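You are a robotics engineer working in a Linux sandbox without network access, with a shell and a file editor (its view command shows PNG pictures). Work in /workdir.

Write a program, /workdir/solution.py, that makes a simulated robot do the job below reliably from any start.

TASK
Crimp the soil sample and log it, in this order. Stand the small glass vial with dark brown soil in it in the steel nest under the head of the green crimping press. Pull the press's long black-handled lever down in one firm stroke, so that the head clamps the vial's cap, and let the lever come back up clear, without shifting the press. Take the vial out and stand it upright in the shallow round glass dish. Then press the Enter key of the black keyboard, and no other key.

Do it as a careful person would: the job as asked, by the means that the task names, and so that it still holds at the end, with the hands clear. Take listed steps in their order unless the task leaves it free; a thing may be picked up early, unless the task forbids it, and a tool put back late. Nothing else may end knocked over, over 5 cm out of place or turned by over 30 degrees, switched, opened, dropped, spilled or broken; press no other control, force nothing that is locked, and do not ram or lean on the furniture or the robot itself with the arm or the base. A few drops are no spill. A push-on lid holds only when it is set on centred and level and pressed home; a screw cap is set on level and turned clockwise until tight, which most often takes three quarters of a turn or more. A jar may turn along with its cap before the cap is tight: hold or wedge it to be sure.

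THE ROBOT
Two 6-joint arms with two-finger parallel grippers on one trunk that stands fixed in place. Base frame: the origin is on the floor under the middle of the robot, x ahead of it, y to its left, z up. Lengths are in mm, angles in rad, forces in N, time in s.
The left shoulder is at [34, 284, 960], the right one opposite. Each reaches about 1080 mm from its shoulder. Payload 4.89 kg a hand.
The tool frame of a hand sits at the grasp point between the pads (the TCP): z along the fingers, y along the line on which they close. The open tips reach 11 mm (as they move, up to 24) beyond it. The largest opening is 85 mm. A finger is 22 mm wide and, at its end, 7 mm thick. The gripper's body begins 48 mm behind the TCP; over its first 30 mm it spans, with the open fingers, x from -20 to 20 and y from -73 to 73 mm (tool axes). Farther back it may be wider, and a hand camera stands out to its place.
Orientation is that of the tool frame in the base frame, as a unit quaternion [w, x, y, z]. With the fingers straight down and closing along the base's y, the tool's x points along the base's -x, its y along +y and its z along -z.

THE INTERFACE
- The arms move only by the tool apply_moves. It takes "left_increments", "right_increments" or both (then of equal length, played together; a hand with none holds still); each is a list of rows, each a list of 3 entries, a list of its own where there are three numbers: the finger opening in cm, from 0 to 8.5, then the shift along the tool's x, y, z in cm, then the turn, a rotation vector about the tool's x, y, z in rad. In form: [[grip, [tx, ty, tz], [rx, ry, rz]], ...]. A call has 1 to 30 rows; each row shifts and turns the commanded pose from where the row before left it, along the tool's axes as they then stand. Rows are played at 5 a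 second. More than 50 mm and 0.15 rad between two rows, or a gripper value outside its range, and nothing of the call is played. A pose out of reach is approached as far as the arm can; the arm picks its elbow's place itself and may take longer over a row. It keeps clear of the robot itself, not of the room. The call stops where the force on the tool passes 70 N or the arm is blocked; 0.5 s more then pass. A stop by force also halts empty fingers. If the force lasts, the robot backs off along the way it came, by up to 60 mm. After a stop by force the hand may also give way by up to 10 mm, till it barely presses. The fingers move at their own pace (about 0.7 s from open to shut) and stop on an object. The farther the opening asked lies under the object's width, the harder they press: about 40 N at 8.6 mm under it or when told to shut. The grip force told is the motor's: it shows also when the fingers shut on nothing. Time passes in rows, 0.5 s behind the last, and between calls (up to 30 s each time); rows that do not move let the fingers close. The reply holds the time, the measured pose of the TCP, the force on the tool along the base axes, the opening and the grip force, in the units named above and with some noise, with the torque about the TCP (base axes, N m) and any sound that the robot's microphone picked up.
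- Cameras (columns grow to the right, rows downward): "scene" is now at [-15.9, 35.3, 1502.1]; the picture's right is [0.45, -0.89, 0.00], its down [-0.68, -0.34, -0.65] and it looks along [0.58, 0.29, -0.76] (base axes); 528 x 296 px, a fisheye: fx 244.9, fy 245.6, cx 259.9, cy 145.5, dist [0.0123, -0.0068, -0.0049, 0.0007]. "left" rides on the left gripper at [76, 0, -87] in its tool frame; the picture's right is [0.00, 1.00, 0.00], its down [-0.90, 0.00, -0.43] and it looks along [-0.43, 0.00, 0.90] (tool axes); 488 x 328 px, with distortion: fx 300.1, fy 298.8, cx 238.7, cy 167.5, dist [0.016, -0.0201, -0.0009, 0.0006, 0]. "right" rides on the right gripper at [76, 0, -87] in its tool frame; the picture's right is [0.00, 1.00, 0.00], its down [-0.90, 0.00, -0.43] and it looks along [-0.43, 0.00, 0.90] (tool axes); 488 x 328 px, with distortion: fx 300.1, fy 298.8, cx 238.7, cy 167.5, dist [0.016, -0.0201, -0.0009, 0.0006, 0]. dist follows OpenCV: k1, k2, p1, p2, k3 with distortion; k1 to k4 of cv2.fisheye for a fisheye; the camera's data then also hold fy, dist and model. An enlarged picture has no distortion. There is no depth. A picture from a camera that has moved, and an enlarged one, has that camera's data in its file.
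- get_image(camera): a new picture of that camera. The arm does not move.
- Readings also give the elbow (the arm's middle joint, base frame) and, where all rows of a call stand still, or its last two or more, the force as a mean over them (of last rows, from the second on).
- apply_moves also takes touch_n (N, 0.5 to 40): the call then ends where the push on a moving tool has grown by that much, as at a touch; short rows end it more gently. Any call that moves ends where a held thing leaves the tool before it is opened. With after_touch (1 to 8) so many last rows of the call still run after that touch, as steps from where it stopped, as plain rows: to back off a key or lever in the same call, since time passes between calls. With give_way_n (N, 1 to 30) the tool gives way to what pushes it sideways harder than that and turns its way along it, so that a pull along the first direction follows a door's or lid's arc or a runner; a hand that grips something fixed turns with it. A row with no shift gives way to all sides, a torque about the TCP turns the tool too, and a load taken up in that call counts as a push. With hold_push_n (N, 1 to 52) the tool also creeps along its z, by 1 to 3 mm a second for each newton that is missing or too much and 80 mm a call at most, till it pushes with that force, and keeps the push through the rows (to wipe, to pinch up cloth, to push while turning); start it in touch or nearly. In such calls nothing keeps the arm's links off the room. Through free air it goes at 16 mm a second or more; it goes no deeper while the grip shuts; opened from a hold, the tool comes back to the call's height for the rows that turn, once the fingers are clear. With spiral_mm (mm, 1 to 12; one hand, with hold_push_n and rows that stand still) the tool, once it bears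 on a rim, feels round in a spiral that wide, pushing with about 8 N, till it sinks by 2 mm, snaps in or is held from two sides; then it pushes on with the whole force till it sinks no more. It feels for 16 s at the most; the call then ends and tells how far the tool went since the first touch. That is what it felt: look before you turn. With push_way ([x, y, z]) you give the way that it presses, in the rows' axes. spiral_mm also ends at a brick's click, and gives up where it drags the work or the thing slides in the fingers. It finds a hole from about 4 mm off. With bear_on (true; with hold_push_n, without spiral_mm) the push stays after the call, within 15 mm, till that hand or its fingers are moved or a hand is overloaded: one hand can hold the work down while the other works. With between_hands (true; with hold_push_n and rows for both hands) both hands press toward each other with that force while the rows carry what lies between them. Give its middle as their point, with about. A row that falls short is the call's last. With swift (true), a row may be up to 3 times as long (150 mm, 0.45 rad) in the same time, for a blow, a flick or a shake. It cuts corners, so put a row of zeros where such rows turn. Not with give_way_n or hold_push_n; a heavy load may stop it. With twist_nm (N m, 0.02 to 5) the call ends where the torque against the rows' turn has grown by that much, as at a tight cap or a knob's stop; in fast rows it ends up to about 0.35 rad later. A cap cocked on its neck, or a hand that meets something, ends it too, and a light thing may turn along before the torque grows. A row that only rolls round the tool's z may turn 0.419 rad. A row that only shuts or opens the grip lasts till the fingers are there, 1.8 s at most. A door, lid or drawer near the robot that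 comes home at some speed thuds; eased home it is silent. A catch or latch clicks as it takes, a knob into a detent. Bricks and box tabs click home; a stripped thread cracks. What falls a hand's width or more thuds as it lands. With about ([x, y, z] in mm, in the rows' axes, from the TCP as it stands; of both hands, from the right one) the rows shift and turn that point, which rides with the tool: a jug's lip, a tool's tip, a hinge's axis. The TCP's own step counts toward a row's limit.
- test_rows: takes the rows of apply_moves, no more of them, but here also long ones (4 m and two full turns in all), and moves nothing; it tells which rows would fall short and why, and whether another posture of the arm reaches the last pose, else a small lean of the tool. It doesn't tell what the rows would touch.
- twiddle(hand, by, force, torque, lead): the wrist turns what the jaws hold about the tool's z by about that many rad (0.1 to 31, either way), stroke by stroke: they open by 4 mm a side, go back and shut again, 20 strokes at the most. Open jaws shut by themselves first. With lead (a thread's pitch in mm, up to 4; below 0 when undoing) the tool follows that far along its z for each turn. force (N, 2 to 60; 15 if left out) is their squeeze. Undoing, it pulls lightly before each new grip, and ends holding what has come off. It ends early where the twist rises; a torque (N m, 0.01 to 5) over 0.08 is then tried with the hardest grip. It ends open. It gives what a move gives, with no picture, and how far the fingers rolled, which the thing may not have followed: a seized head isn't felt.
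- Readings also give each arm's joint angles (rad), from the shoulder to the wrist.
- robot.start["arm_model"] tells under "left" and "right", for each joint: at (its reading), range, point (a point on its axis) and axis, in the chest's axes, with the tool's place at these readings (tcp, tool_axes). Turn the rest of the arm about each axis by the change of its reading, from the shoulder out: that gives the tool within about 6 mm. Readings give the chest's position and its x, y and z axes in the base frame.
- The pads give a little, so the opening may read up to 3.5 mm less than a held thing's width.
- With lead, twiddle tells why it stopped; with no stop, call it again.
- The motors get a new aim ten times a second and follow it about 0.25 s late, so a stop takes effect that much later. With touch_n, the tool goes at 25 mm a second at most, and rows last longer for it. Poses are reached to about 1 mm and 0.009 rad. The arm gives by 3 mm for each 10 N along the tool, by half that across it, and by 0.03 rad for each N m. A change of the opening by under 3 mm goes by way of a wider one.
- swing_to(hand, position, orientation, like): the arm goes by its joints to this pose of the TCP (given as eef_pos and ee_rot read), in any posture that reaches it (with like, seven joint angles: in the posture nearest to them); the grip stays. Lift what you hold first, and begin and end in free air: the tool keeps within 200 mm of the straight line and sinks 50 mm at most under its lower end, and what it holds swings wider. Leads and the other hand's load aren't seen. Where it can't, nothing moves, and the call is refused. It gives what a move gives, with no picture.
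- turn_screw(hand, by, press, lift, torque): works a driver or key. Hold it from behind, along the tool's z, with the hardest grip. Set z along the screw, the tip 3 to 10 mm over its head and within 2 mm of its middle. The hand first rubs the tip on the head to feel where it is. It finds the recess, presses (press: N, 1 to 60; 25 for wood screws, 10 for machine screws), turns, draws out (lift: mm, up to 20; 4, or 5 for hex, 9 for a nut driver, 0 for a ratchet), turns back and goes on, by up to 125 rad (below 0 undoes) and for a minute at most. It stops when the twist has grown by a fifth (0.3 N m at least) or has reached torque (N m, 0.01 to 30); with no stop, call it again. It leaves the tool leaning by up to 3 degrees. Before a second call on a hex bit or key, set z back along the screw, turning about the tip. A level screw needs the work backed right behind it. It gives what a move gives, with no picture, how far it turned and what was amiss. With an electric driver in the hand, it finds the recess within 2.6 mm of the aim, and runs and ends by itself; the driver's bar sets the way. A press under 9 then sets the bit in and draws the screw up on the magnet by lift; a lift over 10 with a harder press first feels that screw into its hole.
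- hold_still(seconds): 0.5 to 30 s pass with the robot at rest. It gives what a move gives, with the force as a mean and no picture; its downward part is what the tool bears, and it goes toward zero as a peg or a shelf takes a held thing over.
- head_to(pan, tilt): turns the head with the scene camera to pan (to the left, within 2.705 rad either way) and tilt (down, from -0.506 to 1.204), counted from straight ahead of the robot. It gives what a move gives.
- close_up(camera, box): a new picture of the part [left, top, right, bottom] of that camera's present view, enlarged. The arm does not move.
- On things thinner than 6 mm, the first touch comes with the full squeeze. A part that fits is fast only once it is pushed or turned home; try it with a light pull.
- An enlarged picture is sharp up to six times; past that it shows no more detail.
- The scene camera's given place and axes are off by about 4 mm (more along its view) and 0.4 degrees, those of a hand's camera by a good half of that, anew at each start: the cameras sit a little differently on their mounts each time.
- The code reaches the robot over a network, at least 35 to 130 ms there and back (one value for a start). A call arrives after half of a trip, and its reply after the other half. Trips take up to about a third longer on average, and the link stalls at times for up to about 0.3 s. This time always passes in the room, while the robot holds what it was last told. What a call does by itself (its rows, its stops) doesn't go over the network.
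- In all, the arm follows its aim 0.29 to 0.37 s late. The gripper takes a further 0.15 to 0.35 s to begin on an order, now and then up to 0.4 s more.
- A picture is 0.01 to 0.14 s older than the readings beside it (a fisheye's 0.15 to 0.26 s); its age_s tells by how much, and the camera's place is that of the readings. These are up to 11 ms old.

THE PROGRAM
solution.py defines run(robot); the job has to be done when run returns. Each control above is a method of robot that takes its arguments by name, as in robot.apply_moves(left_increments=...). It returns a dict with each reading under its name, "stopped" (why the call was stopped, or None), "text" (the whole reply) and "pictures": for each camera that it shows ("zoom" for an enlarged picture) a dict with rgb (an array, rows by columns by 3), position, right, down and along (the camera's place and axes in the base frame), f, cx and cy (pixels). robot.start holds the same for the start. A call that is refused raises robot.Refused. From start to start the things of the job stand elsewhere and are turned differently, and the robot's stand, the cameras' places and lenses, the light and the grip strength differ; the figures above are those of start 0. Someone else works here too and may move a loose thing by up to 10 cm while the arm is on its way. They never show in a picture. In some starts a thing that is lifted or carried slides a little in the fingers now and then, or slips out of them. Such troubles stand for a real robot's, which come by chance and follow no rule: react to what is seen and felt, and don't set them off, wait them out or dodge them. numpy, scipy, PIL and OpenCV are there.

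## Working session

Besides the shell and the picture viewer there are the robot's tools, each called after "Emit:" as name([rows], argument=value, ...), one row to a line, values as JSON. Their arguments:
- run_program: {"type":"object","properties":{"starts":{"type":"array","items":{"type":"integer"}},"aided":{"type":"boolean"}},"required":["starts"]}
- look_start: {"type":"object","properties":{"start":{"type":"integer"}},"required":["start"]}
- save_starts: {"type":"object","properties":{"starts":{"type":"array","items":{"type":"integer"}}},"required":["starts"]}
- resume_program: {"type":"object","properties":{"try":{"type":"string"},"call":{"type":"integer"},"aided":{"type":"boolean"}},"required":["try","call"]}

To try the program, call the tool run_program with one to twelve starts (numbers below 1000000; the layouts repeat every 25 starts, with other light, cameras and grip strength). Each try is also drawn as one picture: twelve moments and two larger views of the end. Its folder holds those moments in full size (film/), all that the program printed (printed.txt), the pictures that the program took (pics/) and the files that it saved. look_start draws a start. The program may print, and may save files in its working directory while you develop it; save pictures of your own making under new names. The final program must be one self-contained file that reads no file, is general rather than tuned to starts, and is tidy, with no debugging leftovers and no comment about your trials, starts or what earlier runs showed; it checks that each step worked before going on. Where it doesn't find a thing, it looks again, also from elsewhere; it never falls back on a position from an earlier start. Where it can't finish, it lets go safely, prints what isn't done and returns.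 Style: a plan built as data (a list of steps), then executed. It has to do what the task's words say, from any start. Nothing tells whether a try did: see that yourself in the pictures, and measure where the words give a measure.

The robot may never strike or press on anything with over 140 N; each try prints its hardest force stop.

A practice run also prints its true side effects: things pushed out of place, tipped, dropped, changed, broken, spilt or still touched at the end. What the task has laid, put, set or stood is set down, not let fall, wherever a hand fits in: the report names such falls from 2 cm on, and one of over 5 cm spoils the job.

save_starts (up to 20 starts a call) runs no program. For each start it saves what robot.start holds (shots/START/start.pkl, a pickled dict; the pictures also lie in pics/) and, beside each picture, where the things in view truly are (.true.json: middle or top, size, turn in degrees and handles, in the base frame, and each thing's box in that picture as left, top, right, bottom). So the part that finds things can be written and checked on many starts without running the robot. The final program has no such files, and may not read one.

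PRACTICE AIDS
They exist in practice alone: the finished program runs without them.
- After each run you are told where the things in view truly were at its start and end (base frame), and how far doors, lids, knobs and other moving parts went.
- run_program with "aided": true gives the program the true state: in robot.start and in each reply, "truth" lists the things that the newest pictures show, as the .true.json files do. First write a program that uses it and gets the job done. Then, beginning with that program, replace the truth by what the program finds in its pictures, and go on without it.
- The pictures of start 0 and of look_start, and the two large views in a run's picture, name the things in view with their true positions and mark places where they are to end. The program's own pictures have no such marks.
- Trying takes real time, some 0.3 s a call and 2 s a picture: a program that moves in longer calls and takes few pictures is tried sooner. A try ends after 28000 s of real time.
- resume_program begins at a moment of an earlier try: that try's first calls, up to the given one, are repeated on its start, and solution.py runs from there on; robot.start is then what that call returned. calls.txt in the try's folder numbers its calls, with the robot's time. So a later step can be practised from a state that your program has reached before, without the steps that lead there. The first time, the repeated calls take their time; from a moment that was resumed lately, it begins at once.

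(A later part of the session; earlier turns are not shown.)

```bash
cd /workdir && cat src/30_room.py src/40_motion.py
```

```text
# ---------------------------------------------------------------- what is known of the bench

def lever_axes(angle):
    """Axes in the press frame with x along the lever and z along its hinge."""
    return turn(X, LEVER_REST + angle) @ hand_axes(0, 0)


def lever_point(radius, angle=0.0):
    return LEVER_PIVOT + np.multiply.outer(radius, lever_axes(angle)[:, 0])


def lever_angle(point):
    """How far the lever has been pulled when it passes through a point of the press frame."""
    _, y, z = point - LEVER_PIVOT
    return np.arctan2(-y, z) - LEVER_REST


def upright(foot, tool):
    """The pose of a standing vial, with its x where the fingers point."""
    return pose(foot, np.column_stack([ahead(tool), np.cross(UP, ahead(tool)), UP]))


@dataclass
class Bench:
    """The working bay. frame is the press frame; keyboard is a pose; vial and dish are foot points."""
    frame: np.ndarray
    front: float
    right: float
    keyboard: np.ndarray = None
    vial: np.ndarray = None
    dish: np.ndarray = None
    clutter: tuple = ()

    def axes(self, heading, pitch, roll=0.0):
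        return self.frame[:3, :3] @ hand_axes(heading, pitch, roll)

    def boxes(self):
        """The bench, the instruments that flank the bay, the screen behind it, the keyboard and the press."""
        left = PRESS_BASE[1][1] + 35
        keys = ((PRESS_BASE[1][0] + 25, self.right, 0), (280, left, KEY_HEIGHT))
        if self.keyboard is not None:
            outline = local(self.frame, place(self.keyboard, corners(KEYBOARD_BODY)))
            keys = (outline.min(0), outline.max(0))
        far = 3000
        return [((self.front - 12, -far, -far), (far, far, 0)),
                ((self.front + 20, -far, 0), (far, self.right + 10, 380)),
                ((self.front + 5, -far, 0), (far, self.right - 300, 500)),
                ((self.front, left, 0), (far, far, 520)),
                ((self.front + 90, left + 30, 0), (far, far, 1000)),
                ((keys[1][0] + 15, -far, 0), (far, far, 460)),
                keys, PRESS_BASE, PRESS_COLUMN, PRESS_ARM, NEST_BLOCK]

    def posts(self, touching=()):
        """The round things, but for those that the hand is meant to touch."""
        posts = [(0, 0, JAW_RADIUS, JAW_BOTTOM, PRESS_ARM[0][2])]
        if "lever" not in touching:
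            posts += [(x, y, 14, z - 12, z + 12) for x, y, z in lever_point(np.arange(10, HANDLE_SPAN[1], 22))]
        things = [(point, radius, height) for point, radius, height in self.clutter]
        if self.dish is not None and "dish" not in touching:
            things.append((self.dish, DISH_RADIUS, DISH_HEIGHT))
        if self.vial is not None and "vial" not in touching:
            things.append((self.vial, VIAL_RADIUS, VIAL_HEIGHT))
        for point, radius, height in things:
            x, y, z = local(self.frame, point)
            posts.append((x, y, radius, z, z + height))
        return posts


# ---------------------------------------------------------------- planning

def rest_pose(hand, wrist):
    """A pose high up and close to the robot, clear of the bench and of the other arm."""
    side = SIDE[hand]
    if wrist > 0:
        return pose([330, -330 * side, 1230], hand_axes(15 * side, 90, 180))
    return pose([420, -200 * side, 1080], hand_axes(20 * side, 25))


class Planner:
    """Judges poses and finds routes for one arm while the other stands still."""

    def __init__(self, hand, bench, other_joints):
        self.hand, self.bench = hand, bench
        self.other = np.concatenate(arm_balls(OTHER[hand], other_joints[None], 85)[1:], 1)

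    def clearance(self, joints, opening, touching=()):
        """The least room left along a run of joint angles; big links are given more than the hand."""
        if not np.all((joints > JOINT_LOW) & (joints < JOINT_HIGH)):
            return -np.inf
        _, upper, lower, fist = arm_balls(self.hand, joints, opening)
        moving = np.concatenate([lower, fist], 1)
        whole = np.concatenate([upper[:, 3:], moving], 1)
        flat = moving.reshape(-1, 4)
        own = min(ball_gap(fist, upper) - 10, ball_gap(lower[:, 7:], upper) - 10, ball_gap(fist[:, :-4], lower),
                  ball_gap(whole, self.other) - 25, box_gap(flat[:, :3], flat[:, 3], TRUNK) - 10)
        links = np.concatenate([upper, lower], 1) + [0, 0, 0, 12]
        balls = np.concatenate([links, fist[:, 8:] if "key" in touching else fist], 1).reshape(-1, 4)
        centres = local(self.bench.frame, balls[:, :3])
        return min(own, box_gap(centres, balls[:, 3], self.bench.boxes()),
                   post_gap(centres, balls[:, 3], self.bench.posts(touching)))

    def glide_clearance(self, waypoints, wrist, opening, touching=()):
        joints = joints_for(self.hand, sampled(waypoints), wrist)
        jumps = np.abs(np.diff(joints, axis=0))
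        if not np.all(jumps < 0.3) or np.abs(joints[:, 4]).min() < 0.3:
            return -np.inf
        return self.clearance(joints, opening, touching)

    def route(self, start, end, opening, margin=12.0):
        """The shortest free chain of (pose, wrist) stops; the wrist is flipped only between the rest poses."""
        stops = [start, end] + [(rest_pose(self.hand, wrist), wrist) for wrist in (1, -1)]
        inward = self.bench.frame[:3, 0]
        for (tool, wrist), back, lift in itertools.product((start, end), (0, 70, 160), (0, 100, 240)):
            if back or lift:
                stops.append((shifted(tool, lift * UP - back * inward), wrist))
        room = [self.glide_clearance([tool], wrist, opening) for tool, wrist in stops]
        queue, done = [(0.0, (0,))], set()
        while queue:
            length, chain = heapq.heappop(queue)
            here = chain[-1]
            if here in done:
                continue
            if len(chain) > 1:
                (a, was), (b, wrist) = stops[chain[-2]], stops[here]
                needed = min(margin, room[chain[-2]] - 1, room[here] - 1)
                if was == wrist and self.glide_clearance([a, b], wrist, opening) < needed:
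                    continue
            if here == 1:
                return [stops[i] for i in chain]
            done.add(here)
            for i, (tool, wrist) in enumerate(stops):
                joined = wrist == stops[here][1] or {here, i} == {2, 3}
                if joined and i not in done and room[i] > (0 if i == 1 else margin):
                    distance, angle = gap(stops[here][0], tool)
                    heapq.heappush(queue, (length + distance + 150 * angle + 30, chain + (i,)))
        return None


# ---------------------------------------------------------------- moving

class Arms:
    """The robot's two arms with their latest readings."""

    def __init__(self, robot):
        self.robot, self.reading = robot, robot.start
        self.opening = {hand: 85.0 for hand in SIDE}
        self.aim = {hand: self.tool(hand) for hand in SIDE}

    def tool(self, hand):
        w, x, y, z = self.reading[f"{hand}_ee_rot"]
        return pose(self.reading[f"{hand}_eef_pos"], Rotation.from_quat([x, y, z, w]).as_matrix())

    def joints(self, hand):
        return np.delete(self.reading[f"{hand}_joint angles"], 2)

    def wrist(self, hand):
        return 1 if self.joints(hand)[4] > 0 else -1

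    def force(self, hand):
        return np.array(self.reading[f"{hand}_force"], float)

    def finger_gap(self, hand):
        return self.reading[f"{hand}_finger_gap"]

    def play(self, hand, poses, **options):
        """Plays one row for each pose. Returns why the robot stopped, or None."""
        rows, before = [], self.aim[hand]
        for after in poses:
            step = np.linalg.inv(before) @ after
            rows.append([self.opening[hand] / 10, (step[:3, 3] / 10).tolist(),
                         Rotation.from_matrix(step[:3, :3]).as_rotvec().tolist()])
            before = after
        self.reading = self.robot.apply_moves(**{f"{hand}_increments": rows}, **options)
        self.aim[hand] = self.tool(hand) if self.reading["stopped"] else before
        return self.reading["stopped"]

    def glide(self, hand, waypoints, step=40.0, swivel=0.12):
        """Follows straight lines through the waypoints, easing in and out of each."""
        poses, start = [], self.aim[hand]
        for end in waypoints:
            distance, angle = gap(start, end)
            full = max(distance / step, angle / swivel)
            count = int(np.ceil(full + min(full, 2.0) + 0.01))
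            rank = np.arange(count)
            pace = np.minimum(np.minimum(rank + 1, count - rank) / 3, 1)
            poses.extend(between(start, end, np.cumsum(pace) / pace.sum()))
            start = end
        for first in range(0, len(poses), 30):
            stopped = self.play(hand, poses[first:first + 30])
            if stopped:
                raise Trouble(f"the {hand} hand was stopped on its way: {stopped}")

    def settle(self, hand, goal, within=0.7):
        """Trims away what a move has left over."""
        for _ in range(2):
            distance, angle = gap(self.tool(hand), goal)
            if distance < within and angle < 0.006:
                return
            self.glide(hand, [goal @ np.linalg.inv(self.tool(hand)) @ self.aim[hand]])

    def swing(self, hand, goal, wrist):
        x, y, z, w = Rotation.from_matrix(goal[:3, :3]).as_quat()
        like = np.insert(joints_for(hand, goal[None], wrist)[0], 2, 0.0)
        self.reading = self.robot.swing_to(hand=hand, position=goal[:3, 3].tolist(),
                                           orientation=[float(w), float(x), float(y), float(z)], like=like.tolist())
        self.aim[hand] = goal
        if self.reading["stopped"] or self.wrist(hand) != wrist:
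            raise Trouble(f"the {hand} arm did not get into its new posture: {self.reading['stopped']}")

    def follow(self, hand, stops):
        """Goes along a planned route."""
        for wrist, group in itertools.groupby(stops[1:], key=lambda stop: stop[1]):
            poses = [tool for tool, _ in group]
            if wrist != self.wrist(hand):
                self.swing(hand, poses.pop(0), wrist)
            if poses:
                self.glide(hand, poses)

    def fingers(self, hand, opening):
        self.opening[hand] = opening
        self.play(hand, [self.aim[hand]] * 2)

    def feel(self, hand, way, newtons, step=3.0):
        """Moves along way till the tool touches something. Returns whether it did."""
        start, count = self.aim[hand], int(np.ceil(np.linalg.norm(way) / step))
        poses = between(start, shifted(start, way), np.arange(1, count + 1) / count)
        return self.play(hand, poses, touch_n=newtons) is not None
```

```bash
cd /workdir && cat src/50_view.py src/60_fit.py
```

```text
# ---------------------------------------------------------------- pictures

class View:
    """A picture with its camera; mend corrects the camera's place, in the camera's own axes."""

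    def __init__(self, picture, mend=np.eye(4)):
        self.rgb = np.asarray(picture["rgb"], np.float32)
        axes = np.column_stack([picture[name] for name in ("right", "down", "along")])
        self.frame = pose(picture["position"], axes) @ mend
        self.focal = np.array([picture["f"], picture.get("fy", picture["f"])])
        self.centre = np.array([picture["cx"], picture["cy"]])
        self.model, self.dist = picture.get("model"), picture.get("dist")
        self.size = np.array(self.rgb.shape[1::-1])

    def pixels(self, points):
        inside = local(self.frame, points)
        flat = inside[..., :2] / np.maximum(inside[..., 2:], 1.0)
        radius = np.maximum(np.linalg.norm(flat, axis=-1, keepdims=True), 1e-9)
        if self.model == "fisheye":
            angle = np.arctan(radius)
            flat = flat / radius * angle * np.polyval([*self.dist[::-1], 1], angle ** 2)
        elif self.model:
            flat = flat * np.polyval([self.dist[4], self.dist[1], self.dist[0], 1], np.minimum(radius, 1.2) ** 2)
        return self.centre + self.focal * flat

    def on_level(self, pixel, height):
        """Where the ray through a pixel meets a level plane (the slight distortion left aside)."""
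        flat = (np.asarray(pixel, float) - self.centre) / self.focal
        if self.model == "fisheye":
            angle = max(np.linalg.norm(flat), 1e-9)
            flat = flat / angle * np.tan(min(angle, 1.5))
        ray = self.frame[:3, :3] @ [*flat, 1.0]
        return self.frame[:3, 3] + ray * (height - self.frame[2, 3]) / min(ray[2], -1e-3)

    def scale(self, point):
        """Pixels to the mm at a point."""
        return self.focal[0] / max(local(self.frame, point)[2], 1.0)

    def sample(self, image, points):
        """The image's values at points in space; NaN outside the picture."""
        return values_at(image, self.pixels(points))

    def from_above(self, image, frame, xs, ys, height):
        """The image laid out on a level plane of a frame, with a row for each x."""
        values = self.sample(image, place(frame, grid(xs, ys, [height])))
        return np.nan_to_num(values).reshape(len(xs), len(ys), *image.shape[2:])

    def soft(self, sigma):
        return cv2.GaussianBlur(self.rgb, (0, 0), sigma)


def values_at(image, pixels):
    flat = pixels.reshape(-1, 2).astype(np.float32)
    flat = np.concatenate([flat, np.zeros((-len(flat) % 512, 2), np.float32)]).reshape(-1, 512, 2)
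    values = cv2.remap(image, flat, None, cv2.INTER_LINEAR, borderMode=cv2.BORDER_CONSTANT, borderValue=[np.nan] * 4)
    return values.reshape((-1,) + image.shape[2:])[:pixels.size // 2].reshape(pixels.shape[:-1] + image.shape[2:])


def ramp(values, low, high):
    return np.clip((values - low) / (high - low), 0, 1).astype(np.float32)


def brightness(rgb):
    return np.log(rgb.mean(-1) + 12)


def greenness(rgb):
    red, green, blue = np.moveaxis(rgb, -1, 0)
    return ramp((green - red) / (green + 12), 0.12, 0.22) * ramp((green - blue) / (green + 12), -0.15, -0.05)


def blueness(rgb):
    red, green, blue = np.moveaxis(rgb, -1, 0)
    return ramp((blue - np.maximum(red, green)) / (blue + 12), 0.18, 0.34)


def brownness(rgb):
    red, _, blue = np.moveaxis(rgb, -1, 0)
    return ramp((red - blue) / (red + 12), 0.02, 0.25)


def blobs(mask):
    """(area, centre, mask) of each patch, the largest first."""
    count, labels, stats, centres = cv2.connectedComponentsWithStats(mask.astype(np.uint8))
    order = 1 + np.argsort(-stats[1:, cv2.CC_STAT_AREA])
    return [(stats[i, cv2.CC_STAT_AREA], centres[i], labels == i) for i in order[:12] if i < count]


def corners(box):
    return np.array(list(itertools.product(*zip(*box))), float)


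def level_frame(x, y, z, yaw):
    return pose([x, y, z], turn(UP, yaw))


def simplex(cost, start, steps, tolerance=0.02):
    """Minimises cost from start; steps give the size of each parameter."""
    start, steps = np.asarray(start, float), np.asarray(steps, float)
    first = np.vstack([np.zeros(len(start)), np.eye(len(start))])
    found = minimize(lambda u: cost(start + u * steps), first[0], method="Nelder-Mead",
                     options={"initial_simplex": first, "xatol": tolerance, "fatol": np.inf, "maxfev": 150 * len(start)})
    return start + found.x * steps, found.fun


# ---------------------------------------------------------------- fitting shapes to edges

FIXED = 1e-6                        # the spread of what is not to be fitted


def line(*points, step=1.5):
    """A chain of straight lines as short pieces (count, 2, 3)."""
    chain = np.concatenate([np.linspace(a, b, int(np.linalg.norm(np.subtract(a, b)) / step) + 2)[:-1]
                            for a, b in zip(points, points[1:])] + [points[-1:]])
    return np.stack([chain[:-1], chain[1:]], 1)


def arc(radius, height, start=0.0, end=2 * np.pi, count=48):
    angles = np.linspace(start, end, count + 1)
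    chain = np.column_stack([radius * np.cos(angles), radius * np.sin(angles), np.full(count + 1, height)])
    return np.stack([chain[:-1], chain[1:]], 1)


def crossings(view, pieces):
    """The pieces' middles in the picture, and the directions to their left."""
    start, end = view.pixels(pieces[..., 0, :]), view.pixels(pieces[..., 1, :])
    return (start + end) / 2, unit((end - start)[..., ::-1] * [1, -1])


def grid(xs, ys, zs=(0.0,)):
    return np.stack(np.meshgrid(xs, ys, zs, indexing="ij"), -1).reshape(-1, 3)


def search(frame, edges, reach, step, heights=(0.0,), yaws=(0.0,)):
    """Shifts and turns a frame to where its edges (see align) lie on the most contrast."""
    steps = np.arange(-reach, reach + 0.1, step)
    shifts = grid(steps, steps, heights)
    score = np.zeros((len(yaws), len(shifts)))
    for (row, yaw), (view, image, pieces) in itertools.product(enumerate(yaws), edges):
        middles, normals = crossings(view, place(frame, pieces @ turn(UP, yaw).T + shifts[:, None, None]))
        across = normals * max(step * view.scale(place(frame, pieces.mean((0, 1)))), 1)
        rise = values_at(image, middles + across) - values_at(image, middles - across)
        score[row] += np.nan_to_num(np.clip(rise, -0.4, 0.4)).sum(1)
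    row, column = np.unravel_index(np.argmax(score), score.shape)
    return frame @ pose(shifts[column], turn(UP, yaws[row]))


def edges_near(view, image, pieces, reach):
    """For each piece its normal in the picture, the steepest rise across it within reach, and how clear that is."""
    middles, normals = crossings(view, pieces)
    span = np.ceil(reach * view.scale(pieces.mean((0, 1)))) + 1
    offsets = np.arange(-span - 1, span + 1.1, 0.5)
    spots = middles[:, None] + offsets[:, None] * normals[:, None]
    profile = values_at(image, spots)
    rise = np.nan_to_num(profile[:, 4:] - profile[:, :-4])
    rows, best = np.arange(len(pieces)), 1 + np.argmax(rise[:, 1:-1], 1)
    before, peak, after = (rise[rows, best + k] for k in (-1, 0, 1))
    fine = np.clip((before - after) / np.minimum(before + after - 2 * peak, -1e-6) / 4, -0.5, 0.5)
    return normals, spots[rows, best + 2] + fine[:, None] * normals, ramp(peak, 0.02, 0.1)


def align(frame, spread, edges, reaches):
    """Shifts and turns a frame till its edges lie on those seen. Returns it and the share of them that was seen.

    spread is how far the frame may be off along and about its own axes. Each of edges is
    (view, image, pieces), with the pieces given in the frame and the image higher on their left.
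    reaches are how far to search in each round, in mm.
    """
    def moved(change):
        change = change * spread
        return frame @ pose(change[:3], Rotation.from_rotvec(change[3:]).as_matrix())

    def misses(change, found):
        now, apart = moved(change), []
        for (view, _, pieces), (normals, spots, _) in zip(edges, found):
            middles = place(now, pieces.mean(1))
            apart.append(dot(normals, view.pixels(middles) - spots) / view.scale(middles.mean(0)))
        return np.concatenate(apart)

    change = np.zeros(6)
    for reach in reaches:
        found = [edges_near(view, image, place(moved(change), pieces), reach) for view, image, pieces in edges]
        clear = np.concatenate([marks[2] for marks in found])
        change = least_squares(lambda u: np.append(clear * np.arctan(misses(u, found) * 3 / reach), u / 2),
                               change, x_scale="jac", max_nfev=12).x
    return moved(change), np.mean(clear * (np.abs(misses(change, found)) < reaches[-1] / 2))


# ---------------------------------------------------------------- finding the press

def press_outline(view, frame):
    mask = np.zeros(view.rgb.shape[:2], np.uint8)
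    for box, value in ((PRESS_BASE, 1), (NEST_BLOCK, 0), (PRESS_COLUMN, 1), (PRESS_ARM, 1)):
        points = place(frame, corners(box))
        if local(view.frame, points)[:, 2].min() > 30:
            cv2.fillConvexPoly(mask, cv2.convexHull(np.round(view.pixels(points) * 16).astype(np.int32)), value, shift=4)
    return mask


def find_press(views, height):
    """The press frame whose outline best covers the green beside the blue mat, or None."""
    greens = [greenness(view.soft(0.7)) for view in views]
    blues = [blueness(view.soft(0.7)) for view in views]

    def covers(guess):
        frame = level_frame(guess[0], guess[1], height, guess[2])
        for view, green in zip(views, greens):
            mask = press_outline(view, frame)
            yield cv2.mean(green, mask)[0], cv2.countNonZero(mask) / view.scale(frame[:3, 3]) ** 2

    def cost(guess):
        return -sum((share - 0.4) * area for share, area in covers(guess))

    guesses = []
    for view, green, blue in zip(views, greens, blues):
        mats = [mask for _, _, mask in blobs(blue > 0.9)[:3]]
        beside = cv2.dilate(np.any(mats + [blue > 1], 0).astype(np.uint8), np.ones((9, 9))) > 0
        for area, centre, mask in blobs(green > 0.5):
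            spot = view.on_level(centre, height + 55)
            if np.hypot(*spot[:2]) < 1300 and area > 4000 * view.scale(spot) ** 2 and beside[mask].any():
                for yaw in np.arctan2(spot[1], spot[0]) + np.radians(np.arange(-90, 91, 15)):
                    guesses.append([*(spot - turn(UP, yaw) @ (55 * Y))[:2], yaw])
    fits = [simplex(cost, guess, [25, 25, 0.15], 0.04) for guess in sorted(guesses, key=cost)[:6]]
    mat = np.array([(x, y, 0) for x in (-40, 0, 40) for y in range(-300, -79, 20)])
    for guess, _ in sorted(fits, key=lambda fit: fit[1]):
        frame = level_frame(guess[0], guess[1], height, guess[2])
        on_mat = any(np.nansum(view.sample(blue, place(frame, mat))) > 8 for view, blue in zip(views, blues))
        if on_mat and any(share > 0.65 and area > 20000 for share, area in covers(guess)):
            return frame
    return None


# ---------------------------------------------------------------- finding and measuring the other things

def disc(radius):
    return cv2.getStructuringElement(cv2.MORPH_ELLIPSE, (2 * radius + 1, 2 * radius + 1))


def measure_camera(views, tool):
    """The correction of a hand camera's place that puts the wide-open fingers' light strips where they are, or None."""
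    (inner, outer), (near, far), top = STRIP_SIDES, STRIP_ENDS, FINGER_WIDTH / 2
    left = np.concatenate([line((far - 8, outer, top), (near + 1, outer, top)),
                           line((near, outer - 1, top), (near, inner + 1, top), step=0.5),
                           line((near + 1, inner, top), (far - 4, inner, top))])
    camera, fingers = views[0].frame, tool @ pose([0, 0, 0], hand_axes(0, 0).T)
    about = pose(camera[:3, 3], fingers[:3, :3])
    edges = [(view, brightness(view.soft(1.0)), local(about, place(fingers, strip)))
             for view, strip in zip(views, (left, left[:, ::-1] * [1, -1, 1]))]
    guess = search(about, edges, 9, 1.0, heights=range(-6, 7, 2))
    seen, share = align(guess, [3, 3, 3, 0.004, 0.004, 0.004], edges, (1.5, 0.8, 0.4))
    return np.linalg.inv(camera) @ about @ np.linalg.inv(seen) @ camera if share > 0.7 else None


def measure_nest(views, frame):
    """The press frame by the steel block's top and bore, or None. It takes two views to tell the height."""
    square = [(x * NEST_HALF, y * NEST_HALF, NEST_TOP) for x, y in ((1, 1), (-1, 1), (-1, -1), (1, -1), (1, 1))]
    outline = np.concatenate([line(*square, step=2.5), arc(NEST_BORE, NEST_TOP)[:, ::-1]])
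    edges = [(view, np.log(view.soft(1.0)[..., 0] + 12), outline) for view in views]
    height = 10.0 if len(views) > 1 else FIXED
    guess = search(frame, edges, 15, 1.5, heights=range(-12, 13, 3) if len(views) > 1 else [0])
    frame, share = align(guess, [5, 5, height, FIXED, FIXED, 0.05], edges, (3.0, 1.5, 0.8))
    return frame if share > 0.5 else None


def mat_edges(view, frame):
    """The x of the mat's front edge and the y of its right edge in the press frame, or None."""
    xs, ys = np.arange(-200.0, 100, 2), np.arange(-600.0, 0, 2)
    mat = cv2.morphologyEx(view.from_above(blueness(view.soft(0.7)), frame, xs, ys, 0), cv2.MORPH_OPEN, disc(2)) > 0.9
    patches = blobs(mat)
    if not patches or patches[0][0] < 3000:
        return None
    rows, columns = np.nonzero(patches[0][2])
    front = np.percentile(xs[rows], 1)
    return front, np.percentile(ys[columns[xs[rows] < front + 20]], 1)


def find_keyboard(view, frame):
    """The keyboard's frame by its front and right edges against the mat, or None."""
    (front, right, _), (back, _, _) = KEYBOARD_BODY
    outline = line((front, right + 200, 3), (front, right + 10, 3), step=8), line((front + 10, right, 12), (back - 30, right, 12), step=8)
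    edges = [(view, -blueness(view.soft(0.7)), np.concatenate(outline))]
    guess = search(frame @ pose([150, -100, 0]), edges, 160, 8, yaws=np.radians(np.arange(-24, 25, 4)))
    keyboard, share = align(guess, [10, 10, FIXED, FIXED, FIXED, 0.1], edges, (12.0, 6.0, 4.0))
    return keyboard if share > 0.6 else None


def measure_keyboard(view, keyboard):
    """The keyboard's frame by the white words on the Enter key and the keys around it, or None."""
    rgb, size = view.soft(0.5), view.scale(place(keyboard, KEY_HEIGHT * UP))
    writing = ramp(cv2.morphologyEx(brightness(rgb), cv2.MORPH_TOPHAT, disc(int(1.2 * size) + 1)), 0.2, 0.5)
    writing = cv2.GaussianBlur(writing, (0, 0), 1.5 * size)
    words = np.array([(x, y, KEY_HEIGHT) for x, y in KEY_LABELS.values()])[:, None] + grid([0], [-3.5, 0, 3.5])

    def ink(guesses):
        frames = [keyboard @ level_frame(x, y, 0, yaw) for x, y, yaw in guesses]
        return np.nan_to_num(view.sample(writing, np.array([place(frame, words) for frame in frames]))).mean(-1)

    guesses = grid(np.arange(-14, 15.0, 1.5), np.arange(-14, 15.0, 2), np.radians([-3, 0, 3]))
    best = guesses[np.argmax(np.sqrt(ink(guesses)).mean(-1))]
    (x, y, yaw), _ = simplex(lambda guess: -ink([guess]).mean(), best, [1, 1, 0.01])
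    return keyboard @ level_frame(x, y, 0, yaw) if np.sum(ink([(x, y, yaw)]) > 0.08) >= len(words) - 1 else None


def find_clutter(view, bench):
    """Dark things on the free part of the mat, as (foot, radius, height)."""
    xs, ys = np.arange(bench.front, 160, 2.0), np.arange(bench.right, PRESS_BASE[0][1], 2.0)
    rgb = view.from_above(view.soft(0.7), bench.frame, xs, ys, 15)
    spots = place(bench.frame, grid(xs, ys)).reshape(len(xs), len(ys), 3)
    low, high = np.array(KEYBOARD_BODY)[:, :2]
    keys = np.all((local(bench.keyboard, spots)[..., :2] > low - 10) & (local(bench.keyboard, spots)[..., :2] < high + 10), -1)
    dark = ((blueness(rgb) < 0.9) & ~keys).astype(np.uint8)
    depth, posts = 2 * cv2.distanceTransform(np.pad(dark, 1), cv2.DIST_L2, 5)[1:-1, 1:-1], []
    while depth.max() > 19:
        cell = np.unravel_index(np.argmax(depth), depth.shape)
        posts.append((spots[cell], depth[cell], CLUTTER_HEIGHT))
        depth[np.linalg.norm(spots - spots[cell], axis=-1) < 0.6 * depth[cell]] = 0
    return posts


def find_dish(view, frame, xs, ys):
    """The middle of the dish, sought in these ranges of a frame by its thin pale rim on the blue mat, or None."""
    xs, ys = (np.arange(low - 50, high + 50) for low, high in (xs, ys))
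    rgb = view.from_above(view.soft(0.5), frame, xs, ys, DISH_HEIGHT)
    blue = rgb[..., 2] - rgb[..., 0]
    around = cv2.morphologyEx(blue, cv2.MORPH_CLOSE, disc(3))
    rim = ramp(1 - blue / np.maximum(around, 1), 0.1, 0.25) * (around > 0.45 * np.percentile(blue, 95))
    off = np.abs(np.hypot(*np.mgrid[-52:53, -52:53]) - (DISH_RADIUS - 0.7))
    on, beside = off < 1, (off > 3) & (off < 7)
    score = cv2.filter2D(rim, -1, on / on.sum() - beside / beside.sum(), borderType=cv2.BORDER_CONSTANT)
    row, column = np.unravel_index(np.argmax(score), score.shape)
    return place(frame, [xs[row], ys[column], 0]) if score.max() > DISH_MIN else None


def find_cap(view, tops):
    """The one of these points that has a blue spot within a pale ring, or None."""
    rgb = view.soft(max(0.8 * view.scale(tops.mean(0)), 0.5))
    marks = np.dstack([np.log(rgb[..., 0] + 12), np.log((rgb[..., 0] + 12) / (rgb[..., 2] + 12))])
    ring = np.nan_to_num(view.sample(marks, tops[:, None] + arc(7.3, 0, count=10)[:, 0]), nan=-9)
    spot = np.nan_to_num(view.sample(marks, tops[:, None] + arc(1.8, 0, count=4)[:, 0]), nan=9)
    score = (np.sort(ring, 1)[:, 1] - spot.max(1)).min(-1)
    global CAPS; CAPS = score
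    return tops[np.argmax(score)] if score.max() > CAP_MIN else None


def measure_cap(view, vial, spread):
    """The vial's pose by the outline of the blue septum in its cap, or None."""
    rgb = view.soft(1.0)
    edges = [(view, (rgb[..., 2] - rgb[..., 0]) / 160, arc(SEPTUM_RADIUS, 0) * [0.984, 1, 1])]
    cap, share = align(vial @ pose(VIAL_HEIGHT * UP), spread, edges, (2.0, 1.0, 0.5))
    return cap @ pose(-VIAL_HEIGHT * UP) if share > 0.6 else None
```

```bash
cd /workdir && cat src/70_eyes.py src/80_job.py aided.py dv.py
```

```text
# ---------------------------------------------------------------- taking pictures

class Eyes:
    """Takes pictures; a hand camera's place is put right by the look of that hand's fingers."""

    def __init__(self, robot, arms):
        self.robot, self.arms = robot, arms
        self.whole = {name: View(picture) for name, picture in robot.start["pictures"].items()}
        self.mount = {hand: np.linalg.inv(arms.tool(hand)) @ self.whole[hand].frame for hand in SIDE}
        self.mend = {}

    def look(self, camera, points=None):
        """A new picture; with points, one enlarged on the part that holds them."""
        mend = self.mend.get(camera, np.eye(4))
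        if points is None:
            self.whole[camera] = View(self.robot.get_image(camera=camera)["pictures"][camera], mend)
            return self.whole[camera]
        whole = self.whole[camera]
        if camera in SIDE:
            whole.frame = self.arms.tool(camera) @ self.mount[camera] @ mend
        pixels = whole.pixels(points)
        middle, span = (pixels.max(0) + pixels.min(0)) / 2, np.ptp(pixels, axis=0)
        span = np.minimum(np.maximum(span, whole.size / 5), whole.size - 2)
        low = np.clip(middle - span / 2, 0, whole.size - span - 1)
        box = [int(value) for value in (*low, *(low + span))]
        return View(self.robot.close_up(camera=camera, box=box)["pictures"]["zoom"], mend)

    def around(self, camera, point, reach):
        return self.look(camera, point + corners((-np.ones(3) * reach, np.ones(3) * reach)))

    def turn_head(self, pan, tilt):
        self.arms.reading = self.robot.head_to(pan=float(pan), tilt=float(tilt))
        return self.look("scene")


# ---------------------------------------------------------------- ways to do each step

GRIP_HEIGHT = 52.0                  # of the grasp point over the vial's foot
CARRY_HEIGHT = NEST_TOP + 3.5       # of the vial's foot: over the nest, with the cap still under the jaw
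LOOK_HEIGHT = 120.0                 # of the grasp point while the hand looks at the vial
WIDE, OPEN, ON_VIAL, SHUT = 85.0, 55.0, 12.0, 0.0
LEVER_GRIP = 190.0                  # from the hinge
CRIMP_START, CRIMP_END = np.radians(42.0), np.radians(51.3)
CRIMP_FORCE, ARM_GIVE = 48.0, 0.42  # N, and mm for each N
HEADINGS = range(-60, 61, 15)       # degrees
PITCHES = (15, 20, 10)
POSTURES = list(itertools.product(SIDE, (-1, 1)))


@dataclass
class Way:
    """One way to do a step: the tool's poses, what it costs, and the arm and wrist posture that go it."""
    poses: list
    cost: float
    hand: str = None
    wrist: int = None


def viewpoint(axes, target, distance):
    """The tool pose from which the hand camera has the target a little over its picture's middle."""
    return pose(target - axes @ (CAMERA_MOUNT + distance * unit(np.array([-0.32, 0, 0.95]))), axes)


def overviews(bench):
    target = place(bench.frame, [50, -130, 0])
    return [Way([viewpoint(bench.axes(heading, pitch), target, distance)],
                abs(heading) / 2 + abs(pitch - 32) + abs(distance - 520) / 10)
            for heading in (-30, -15, 0, 15, 30) for pitch in (20, 32, 45) for distance in (450, 520)]


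def approach(bench, grasp):
    """Look from above and behind, come down, and close in level."""
    back, rise = -ahead(grasp), LOOK_HEIGHT - local(bench.frame, grasp[:3, 3])[2]
    return [shifted(grasp, 90 * back + rise * UP), shifted(grasp, 45 * back + 5 * UP), grasp]


def grasps(bench, foot):
    return [Way(approach(bench, pose(foot + GRIP_HEIGHT * UP, bench.axes(heading, pitch))),
                abs(heading - 10) / 5 + abs(pitch - 15))
            for heading in HEADINGS for pitch in PITCHES]


def set_downs(bench, foot, held, start):
    """Stop beside the spot to see it, come over it, lower the vial, and back off."""
    ways = []
    for heading, side in itertools.product(HEADINGS, (-1, 1)):
        down = pose(foot, bench.axes(heading, 0) @ hand_axes(0, 0).T) @ np.linalg.inv(held)
        over = shifted(down, (bench.frame[2, 3] + CARRY_HEIGHT - foot[2]) * UP)
        aside = shifted(over, -60 * ahead(over) + 75 * side * np.cross(UP, ahead(over)))
        carried = place(aside, held[:3, 3])
        overhang = max(bench.front + 20 - local(bench.frame, carried)[0], 0)
        ways.append(Way([aside, shifted(over, -30 * ahead(over)), over] + approach(bench, down)[::-1],
                        abs(heading) / 5 + overhang + np.linalg.norm(carried - start) / 10))
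    return ways


def on_lever(bench, angle, slant):
    return bench.frame @ pose(lever_point(LEVER_GRIP, angle), lever_axes(angle) @ turn(X, slant))


def lever_ways(bench):
    ways = []
    for slant in np.radians([0, 10, -10, 20, -20, 30, -30, 40, -40]):
        stroke = [on_lever(bench, angle, slant) for angle in np.linspace(0, LEVER_STROKE, 7)]
        ways.append(Way([shifted(stroke[0], -75 * stroke[0][:3, 2])] + stroke, 30 * abs(slant)))
    return ways


def on_key(keyboard, axes):
    """The tool pose that has the lowest part of the shut fingertips on the Enter key's middle, and that part's size."""
    half = np.array([FINGER_WIDTH / 2, FINGER_THICKNESS])
    grid = np.stack(np.meshgrid(*(np.linspace(-h, h, 15) for h in half), FINGER_TIP - np.arange(8.0)), -1)
    points = grid.reshape(-1, 3) @ axes.T @ keyboard[:3, :3]
    lowest = points[:, 2].min()
    low = points[points[:, 2] < lowest + KEY_TRAVEL + 0.5, :2]
    contact = [*(low.max(0) + low.min(0)) / 2, lowest]
    return pose(place(keyboard, KEY_HEIGHT * UP - contact), axes), np.ptp(low, axis=0)


def key_ways(bench):
    ways, key = [], place(bench.keyboard, KEY_HEIGHT * UP)
    for heading, pitch, roll in itertools.product(range(-45, 46, 15), (45, 60, 75), range(-135, 181, 45)):
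        axes = bench.axes(heading, pitch, roll)
        contact, size = on_key(bench.keyboard, axes)
        if size[0] < 13:
            poses = [viewpoint(axes, key, 220), shifted(contact, 25 * UP), shifted(contact, -8 * UP)]
            ways.append(Way(poses, 2 * size[0] + abs(roll) / 30 + abs(heading) / 10))
    return ways


# ---------------------------------------------------------------- the job

class Job:
    def __init__(self, robot):
        self.arms = Arms(robot)
        self.eyes = Eyes(robot, self.arms)
        self.bench = None
        self.hand = None                # the hand that is out at work
        self.held = None                # the vial's pose in that hand's tool frame

    # -------- choosing and going

    def planner(self, hand):
        other = OTHER[hand]
        joints = self.arms.joints(other)
        if other == self.hand:
            wrist = self.arms.wrist(other)
            joints = joints_for(other, rest_pose(other, wrist)[None], wrist)[0]
        return Planner(hand, self.bench, joints)

    def ranked(self, ways, opening, touching=(), postures=POSTURES):
        """The ways that some arm can go without touching anything else, the best first."""
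        found = []
        for hand, wrist in postures:
            planner = self.planner(hand)
            for way in ways:
                room = planner.glide_clearance(way.poses, wrist, opening, touching)
                if room > 3:
                    joints = joints_for(hand, np.array(way.poses), wrist)
                    strain = max(0.25 - np.minimum(joints - JOINT_LOW, JOINT_HIGH - joints).min(), 0)
                    cost = way.cost + 3 * max(15 - room, 0) + 60 * strain
                    cost += 40 * (hand != (self.hand or "right")) + 30 * (wrist > 0)
                    found.append(Way(way.poses, cost, hand, wrist))
        return sorted(found, key=lambda way: way.cost)

    def route(self, hand, goal, wrist):
        start = (self.arms.aim[hand], self.arms.wrist(hand))
        return self.planner(hand).route(start, (goal, wrist), self.arms.opening[hand])

    def park(self, hand):
        wrist = self.arms.wrist(hand)
        stops = self.route(hand, rest_pose(hand, wrist), wrist)
        if stops is None:
            raise Trouble(f"the {hand} arm has no free way back")
        self.arms.follow(hand, stops)
        if self.hand == hand:
            self.hand = None

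    def begin(self, ways, purpose):
        """Brings a hand to the first pose of the first way that it can get to."""
        for way in itertools.islice(ways, 12):
            stops = self.route(way.hand, way.poses[0], way.wrist)
            if stops is not None:
                if self.hand not in (None, way.hand):
                    self.park(self.hand)
                self.hand = way.hand
                self.arms.follow(way.hand, stops)
                return way
        raise Trouble(f"no arm has a free way to {purpose}")

    def spot(self, name):
        """Where the vial's foot is to stand in the nest or the dish."""
        return place(self.bench.frame, NEST_FLOOR * UP) if name == "nest" else self.bench.dish + DISH_FLOOR * UP

    # -------- the steps

    def find_press(self):
        frame = self.eyes.press_from_afar()
        self.bench = Bench(frame, PRESS_BASE[0][0] - 25, -300)
        for hand in ("left", "right"):
            self.park(hand)

    def survey(self):
        self.arms.opening = dict.fromkeys(SIDE, WIDE)
        self.begin(self.ranked(overviews(self.bench), WIDE), "a view of the bench")
        self.eyes.survey(self.hand, self.bench)

    def measure_nest(self):
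        self.begin(self.ranked(grasps(self.bench, self.spot("nest")), WIDE), "a view of the nest")
        self.bench.frame = self.eyes.nest(self.hand, self.bench.frame)

    def move_vial(self, target):
        self.pick_up(target)
        self.set_down(target)

    def pick_up(self, target):
        arms, bench = self.arms, self.bench

        def leads_on(way):
            held = np.linalg.inv(way.poses[-1]) @ upright(bench.vial, way.poses[-1])
            return self.ranked(set_downs(bench, self.spot(target), held, bench.vial), OPEN, ["vial"], [(way.hand, way.wrist)])

        for _ in range(4):
            expected = bench.vial
            way = self.begin(filter(leads_on, self.ranked(grasps(bench, expected), OPEN, ["vial"])), "the vial")
            bench.vial = self.eyes.vial(self.hand, expected)
            if np.linalg.norm(bench.vial - expected) < 8:
                break
        hand = self.hand
        grasp = shifted(way.poses[-1], bench.vial - expected)
        arms.opening[hand] = OPEN
        arms.glide(hand, approach(bench, grasp)[1:])
        seen = self.eyes.between_fingers(hand)
        arms.fingers(hand, ON_VIAL)
        self.held = self.eyes.between_fingers(hand)
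        bench.vial = None
        lifted = shifted(arms.aim[hand], (bench.frame[2, 3] + CARRY_HEIGHT - expected[2]) * UP)
        arms.glide(hand, [lifted], step=20)
        if np.linalg.norm(local(bench.frame, expected)[:2]) < NEST_HALF:
            arms.glide(hand, [shifted(lifted, -35 * ahead(lifted))], step=20)

    def set_down(self, target):
        arms, bench, hand = self.arms, self.bench, self.hand
        self.held = self.eyes.between_fingers(hand)
        expected = self.spot(target)
        ways = set_downs(bench, expected, self.held, place(arms.tool(hand), self.held[:3, 3]))
        way = self.begin(self.ranked(ways, OPEN, postures=[(hand, arms.wrist(hand))]), f"the {target}")
        if target == "nest":
            bench.frame = self.eyes.nest(hand, bench.frame)
        else:
            bench.dish = self.eyes.dish(hand, bench.dish)
        spot = self.spot(target)
        arms.glide(hand, [shifted(way.poses[1], spot - expected)], step=20)
        self.held = self.eyes.between_fingers(hand)
        over = upright(spot * [1, 1, 0] + (bench.frame[2, 3] + CARRY_HEIGHT) * UP, way.poses[2]) @ np.linalg.inv(self.held)
        arms.glide(hand, [over], step=15)
        arms.settle(hand, over)
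        touched = arms.feel(hand, (spot[2] - place(over, self.held[:3, 3])[2] - 8) * UP, 4.0)
        print("down", touched, place(arms.tool(hand), self.held[:3, 3]) - spot)
        arms.fingers(hand, OPEN)
        self.held = None
        arms.glide(hand, approach(bench, arms.aim[hand])[1::-1], step=25)
        bench.vial = self.eyes.vial(hand, spot)

    def crimp(self):
        arms, bench = self.arms, self.bench
        way = self.begin(self.ranked(lever_ways(bench), OPEN, ["lever"]), "the lever")
        hand, grip = self.hand, way.poses[1]
        self.eyes.lever(hand, bench.frame)
        arms.glide(hand, [grip], step=25)
        arms.fingers(hand, SHUT)
        slant = np.linalg.inv(on_lever(bench, 0, 0)) @ grip
        angles = CRIMP_END * (1 - np.cos(np.linspace(0, np.pi, 13)[1:])) / 2
        firm = CRIMP_FORCE * ARM_GIVE * ramp(angles, CRIMP_START, CRIMP_END)
        stroke = [shifted(on_lever(bench, angle, 0) @ slant, -extra * UP) for angle, extra in zip(angles, firm)]
        stopped = arms.play(hand, stroke + stroke[-1:] * 2)
        reached = lever_angle(local(bench.frame, arms.tool(hand)[:3, 3]))
        print("crimp", stopped, np.degrees(reached), arms.force(hand), arms.finger_gap(hand), arms.tool(hand)[:3, 3] - arms.aim[hand][:3, 3])
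        self.eyes.lever(hand, bench.frame)
        arms.play(hand, stroke[-2::-1] + [grip])
        print("up", arms.force(hand), arms.finger_gap(hand))
        arms.fingers(hand, OPEN)
        arms.glide(hand, [way.poses[0]], step=25)
        self.eyes.lever(hand, bench.frame)

    def press_enter(self):
        arms, bench = self.arms, self.bench
        way = self.begin(self.ranked(key_ways(bench), SHUT, ["key"]), "the Enter key")
        hand = self.hand
        bench.keyboard = self.eyes.keyboard(hand, bench.keyboard)
        contact, size = on_key(bench.keyboard, way.poses[0][:3, :3])
        arms.opening[hand] = SHUT
        arms.glide(hand, [shifted(contact, 25 * UP), shifted(contact, 6 * UP)], step=25)
        arms.settle(hand, shifted(contact, 6 * UP))
        touched = arms.feel(hand, -14 * UP, 4.0, step=2.0)
        print("key", touched, size, arms.tool(hand)[:3, 3] - contact[:3, 3], arms.force(hand), arms.reading["text"][-200:])
        self.eyes.keyboard(hand, bench.keyboard)
        arms.glide(hand, [shifted(contact, 25 * UP), way.poses[0]], step=25)

    def withdraw(self):
        self.park(self.hand)


PLAN = [
    ("find the press", Job.find_press, ()),
    ("survey the bench", Job.survey, ()),
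    ("measure the nest", Job.measure_nest, ()),
    ("stand the vial in the nest", Job.move_vial, ("nest",)),
    ("crimp the cap", Job.crimp, ()),
    ("stand the vial in the dish", Job.move_vial, ("dish",)),
    ("press Enter", Job.press_enter, ()),
    ("draw the hands back", Job.withdraw, ()),
]


def run(robot):
    job = Job(robot)
    for name, action, arguments in PLAN:
        print("==", name)
        action(job, *arguments)


# ---- practice only: truth instead of sight, pictures dumped
import pickle
np.set_printoptions(precision=1,suppress=True,linewidth=200)
class Spy:
    def __init__(s,r): s.r=r; s.start=r.start; s.Refused=r.Refused; s.T={}; s.n=0; s.tag=''; s.arms=None; s.take(r.start)
    def take(s,o):
        s.new={t['name']:t for t in o.get('truth',[])}; s.T.update(s.new)
    def __getattr__(s,k):
        def f(**kw):
            o=getattr(s.r,k)(**kw)
            if k in('get_image','close_up'):
                s.take(o); s.n+=1
                p=list(o['pictures'].values())[0]; h=kw['camera']
                pickle.dump(dict(pic=p,truth=s.new,all=s.T,camera=h,tool=s.arms.tool(h) if h in SIDE else None,gap=s.arms.finger_gap(h) if h in SIDE else None),open(f'd{s.n:02d}_{s.tag}.pkl','wb'))
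            elif o.get('stopped') or 'sound' in o.get('text',''): print('   call',k,o.get('time'),str(o.get('stopped'))[:110],[l for l in o['text'].split('\n') if 'sound' in l])
            return o
        return f
RealEyes=Eyes
class Eyes(RealEyes):
    def __init__(s,robot,arms):
        RealEyes.__init__(s,robot,arms); robot.arms=arms
    def snap(s,tag,hand,points=None):
        s.robot.tag=tag; return s.look(hand,points)
    def tv(s):
        T=s.robot.T; v=T['uncrimped soil vial']; c=np.array(v['centre'])
        ax=UP if v['tilt']<=1 or 'crimp cap' not in s.robot.new else unit(np.array(T['crimp cap']['centre'])-c)
        return c-37.5*ax,ax,v['tilt']
    def tf(s):
        n=s.robot.T['crimper nest']; return level_frame(*n['top'][:2],707,np.radians(n['yaw']))
    def press_from_afar(s): return s.tf()
    def survey(s,hand,b):
        s.snap('survey',hand)
        for sg in (-1,1): s.snap('finger',hand,place(s.arms.tool(hand),corners(((5,sg*40,-28),(11,sg*55,13)))))
        s.snap('smat',hand,place(b.frame,corners(((-90,-420,0),(110,-70,80)))))
        s.snap('spress',hand,place(b.frame,corners(((-70,-70,0),(70,165,120)))))
        T=s.robot.T; b.front,b.right=-78,-410
        b.vial=s.tv()[0]; b.dish=np.array([*T['petri dish']['centre'][:2],707.]); b.keyboard=pose([*T['enter key']['handles'][0][:2],707],b.frame[:3,:3])
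        b.clutter=[(place(b.frame,[x,-341,0]),34,38) for x in (16,64)]
        print('survey vial',local(b.frame,b.vial),'dish',local(b.frame,b.dish))
    def nest(s,hand,frame):
        s.snap('nestw',hand); s.snap('nest',hand,place(frame,corners(((-35,-35,22),(35,35,35))))); return s.tf()
    def vial(s,hand,foot):
        s.snap('vialw',hand); s.snap('vial',hand,foot+corners(((-20,-20,0),(20,20,85)))); f,ax,t=s.tv(); print('vial',f-foot,'tilt',t); return f
    def between_fingers(s,hand):
        tool=s.arms.tool(hand); s.snap('held',hand,place(tool,corners(((10,-24,-20),(32,24,15)))))
        f,ax,t=s.tv(); y=unit(np.cross(ax,ahead(tool))); H=np.linalg.inv(tool)@pose(f,np.column_stack([np.cross(y,ax),y,ax]))
        print('held',s.arms.reading['time'],H[:3,3],'tilt',t,'gap',s.arms.finger_gap(hand),s.arms.reading[hand+'_grip_force']); return H
    def dish(s,hand,c):
        s.snap('dishw',hand); d=np.array([*s.robot.T['petri dish']['centre'][:2],707.]); print('dish',d-c); return d
    def lever(s,hand,frame):
        s.snap('lever',hand); T=s.robot.T; print('lever',T['crimper lever']['now'],T['crimper lever']['pivot'],T.get('crimper jaw',{}).get('now'))
    def keyboard(s,hand,k):
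        s.snap('keyw',hand); s.snap('key',hand,place(k,corners(((-50,-80,25),(35,60,25))))); print('enter',s.robot.T['enter key']['now']); return k
_begin=Job.begin
def begin(s,ways,purpose):
    w=_begin(s,ways,purpose); A=s.bench.frame[:3,:3].T@w.poses[0][:3,:3]; z=A[:,2]
    print(f"begin {purpose}: {w.hand} {w.wrist:+d} h{np.degrees(np.arctan2(z[1],z[0])):.0f} p{-np.degrees(np.arcsin(z[2])):.0f} cost {w.cost:.0f} t {s.arms.reading['time']}"); return w
Job.begin=begin
_run=run
import builtins
LOG=[]
def print(*a):
    LOG.append(' '.join(str(x) for x in a)); open('log.txt','w').write('\n'.join(LOG)+'\n')
def run(robot):
    try: _run(Spy(robot))
    except Exception as e:
        import traceback; print(traceback.format_exc()); builtins.print('FAILED',repr(e))
import pickle,glob,sys,os,time
exec(open('/workdir/prog.py').read())
from montage import montage
np.set_printoptions(precision=2,suppress=True,linewidth=200)
def files(tag,runs='*'): return sorted(glob.glob(f'/workdir/runs/{runs}/d[0-9][0-9]*_{tag}.pkl'))
def ld(f): return pickle.load(open(f,'rb'))
def nm(f): return f.split('/')[-2].replace('_start','s')+'/'+f.split('/')[-1][:-4]
def bgr(d): return np.ascontiguousarray(d['pic']['rgb'][:,:,::-1])
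def tframe(d):
    n=d['all']['crimper nest']; return level_frame(*n['top'][:2],707,np.radians(n['yaw']))
def lab(im,t): cv2.putText(im,t,(3,14),0,0.45,(0,0,0),3); cv2.putText(im,t,(3,14),0,0.45,(0,255,255),1); return im
def dots(im,v,P,col=(0,0,255),s=1,r=1):
    for q in (v.pixels(np.reshape(P,(-1,3)))+0.5)*s-0.5:
        if np.abs(q).max()<5000: cv2.circle(im,tuple(np.round(q*16).astype(int)),int(r*16),col,-1,cv2.LINE_AA,4)
    return im
def big(d,s): return cv2.resize(bgr(d),None,fx=s,fy=s,interpolation=cv2.INTER_CUBIC)
_M={}
def mend_of(f):
    r=os.path.dirname(f)
    if r not in _M:
        ds=[ld(g) for g in sorted(glob.glob(r+'/d*_finger.pkl'))[:2]]
        if not ds: ds=[ld(glob.glob(r+'/d*_fingers.pkl')[0])]*2
        _M[r]=(measure_camera([View(d['pic']) for d in ds],ds[0]['tool']),1)
    return _M[r][0]
def vw(f):
    d=ld(f); return d,View(d['pic'],mend_of(f))
```

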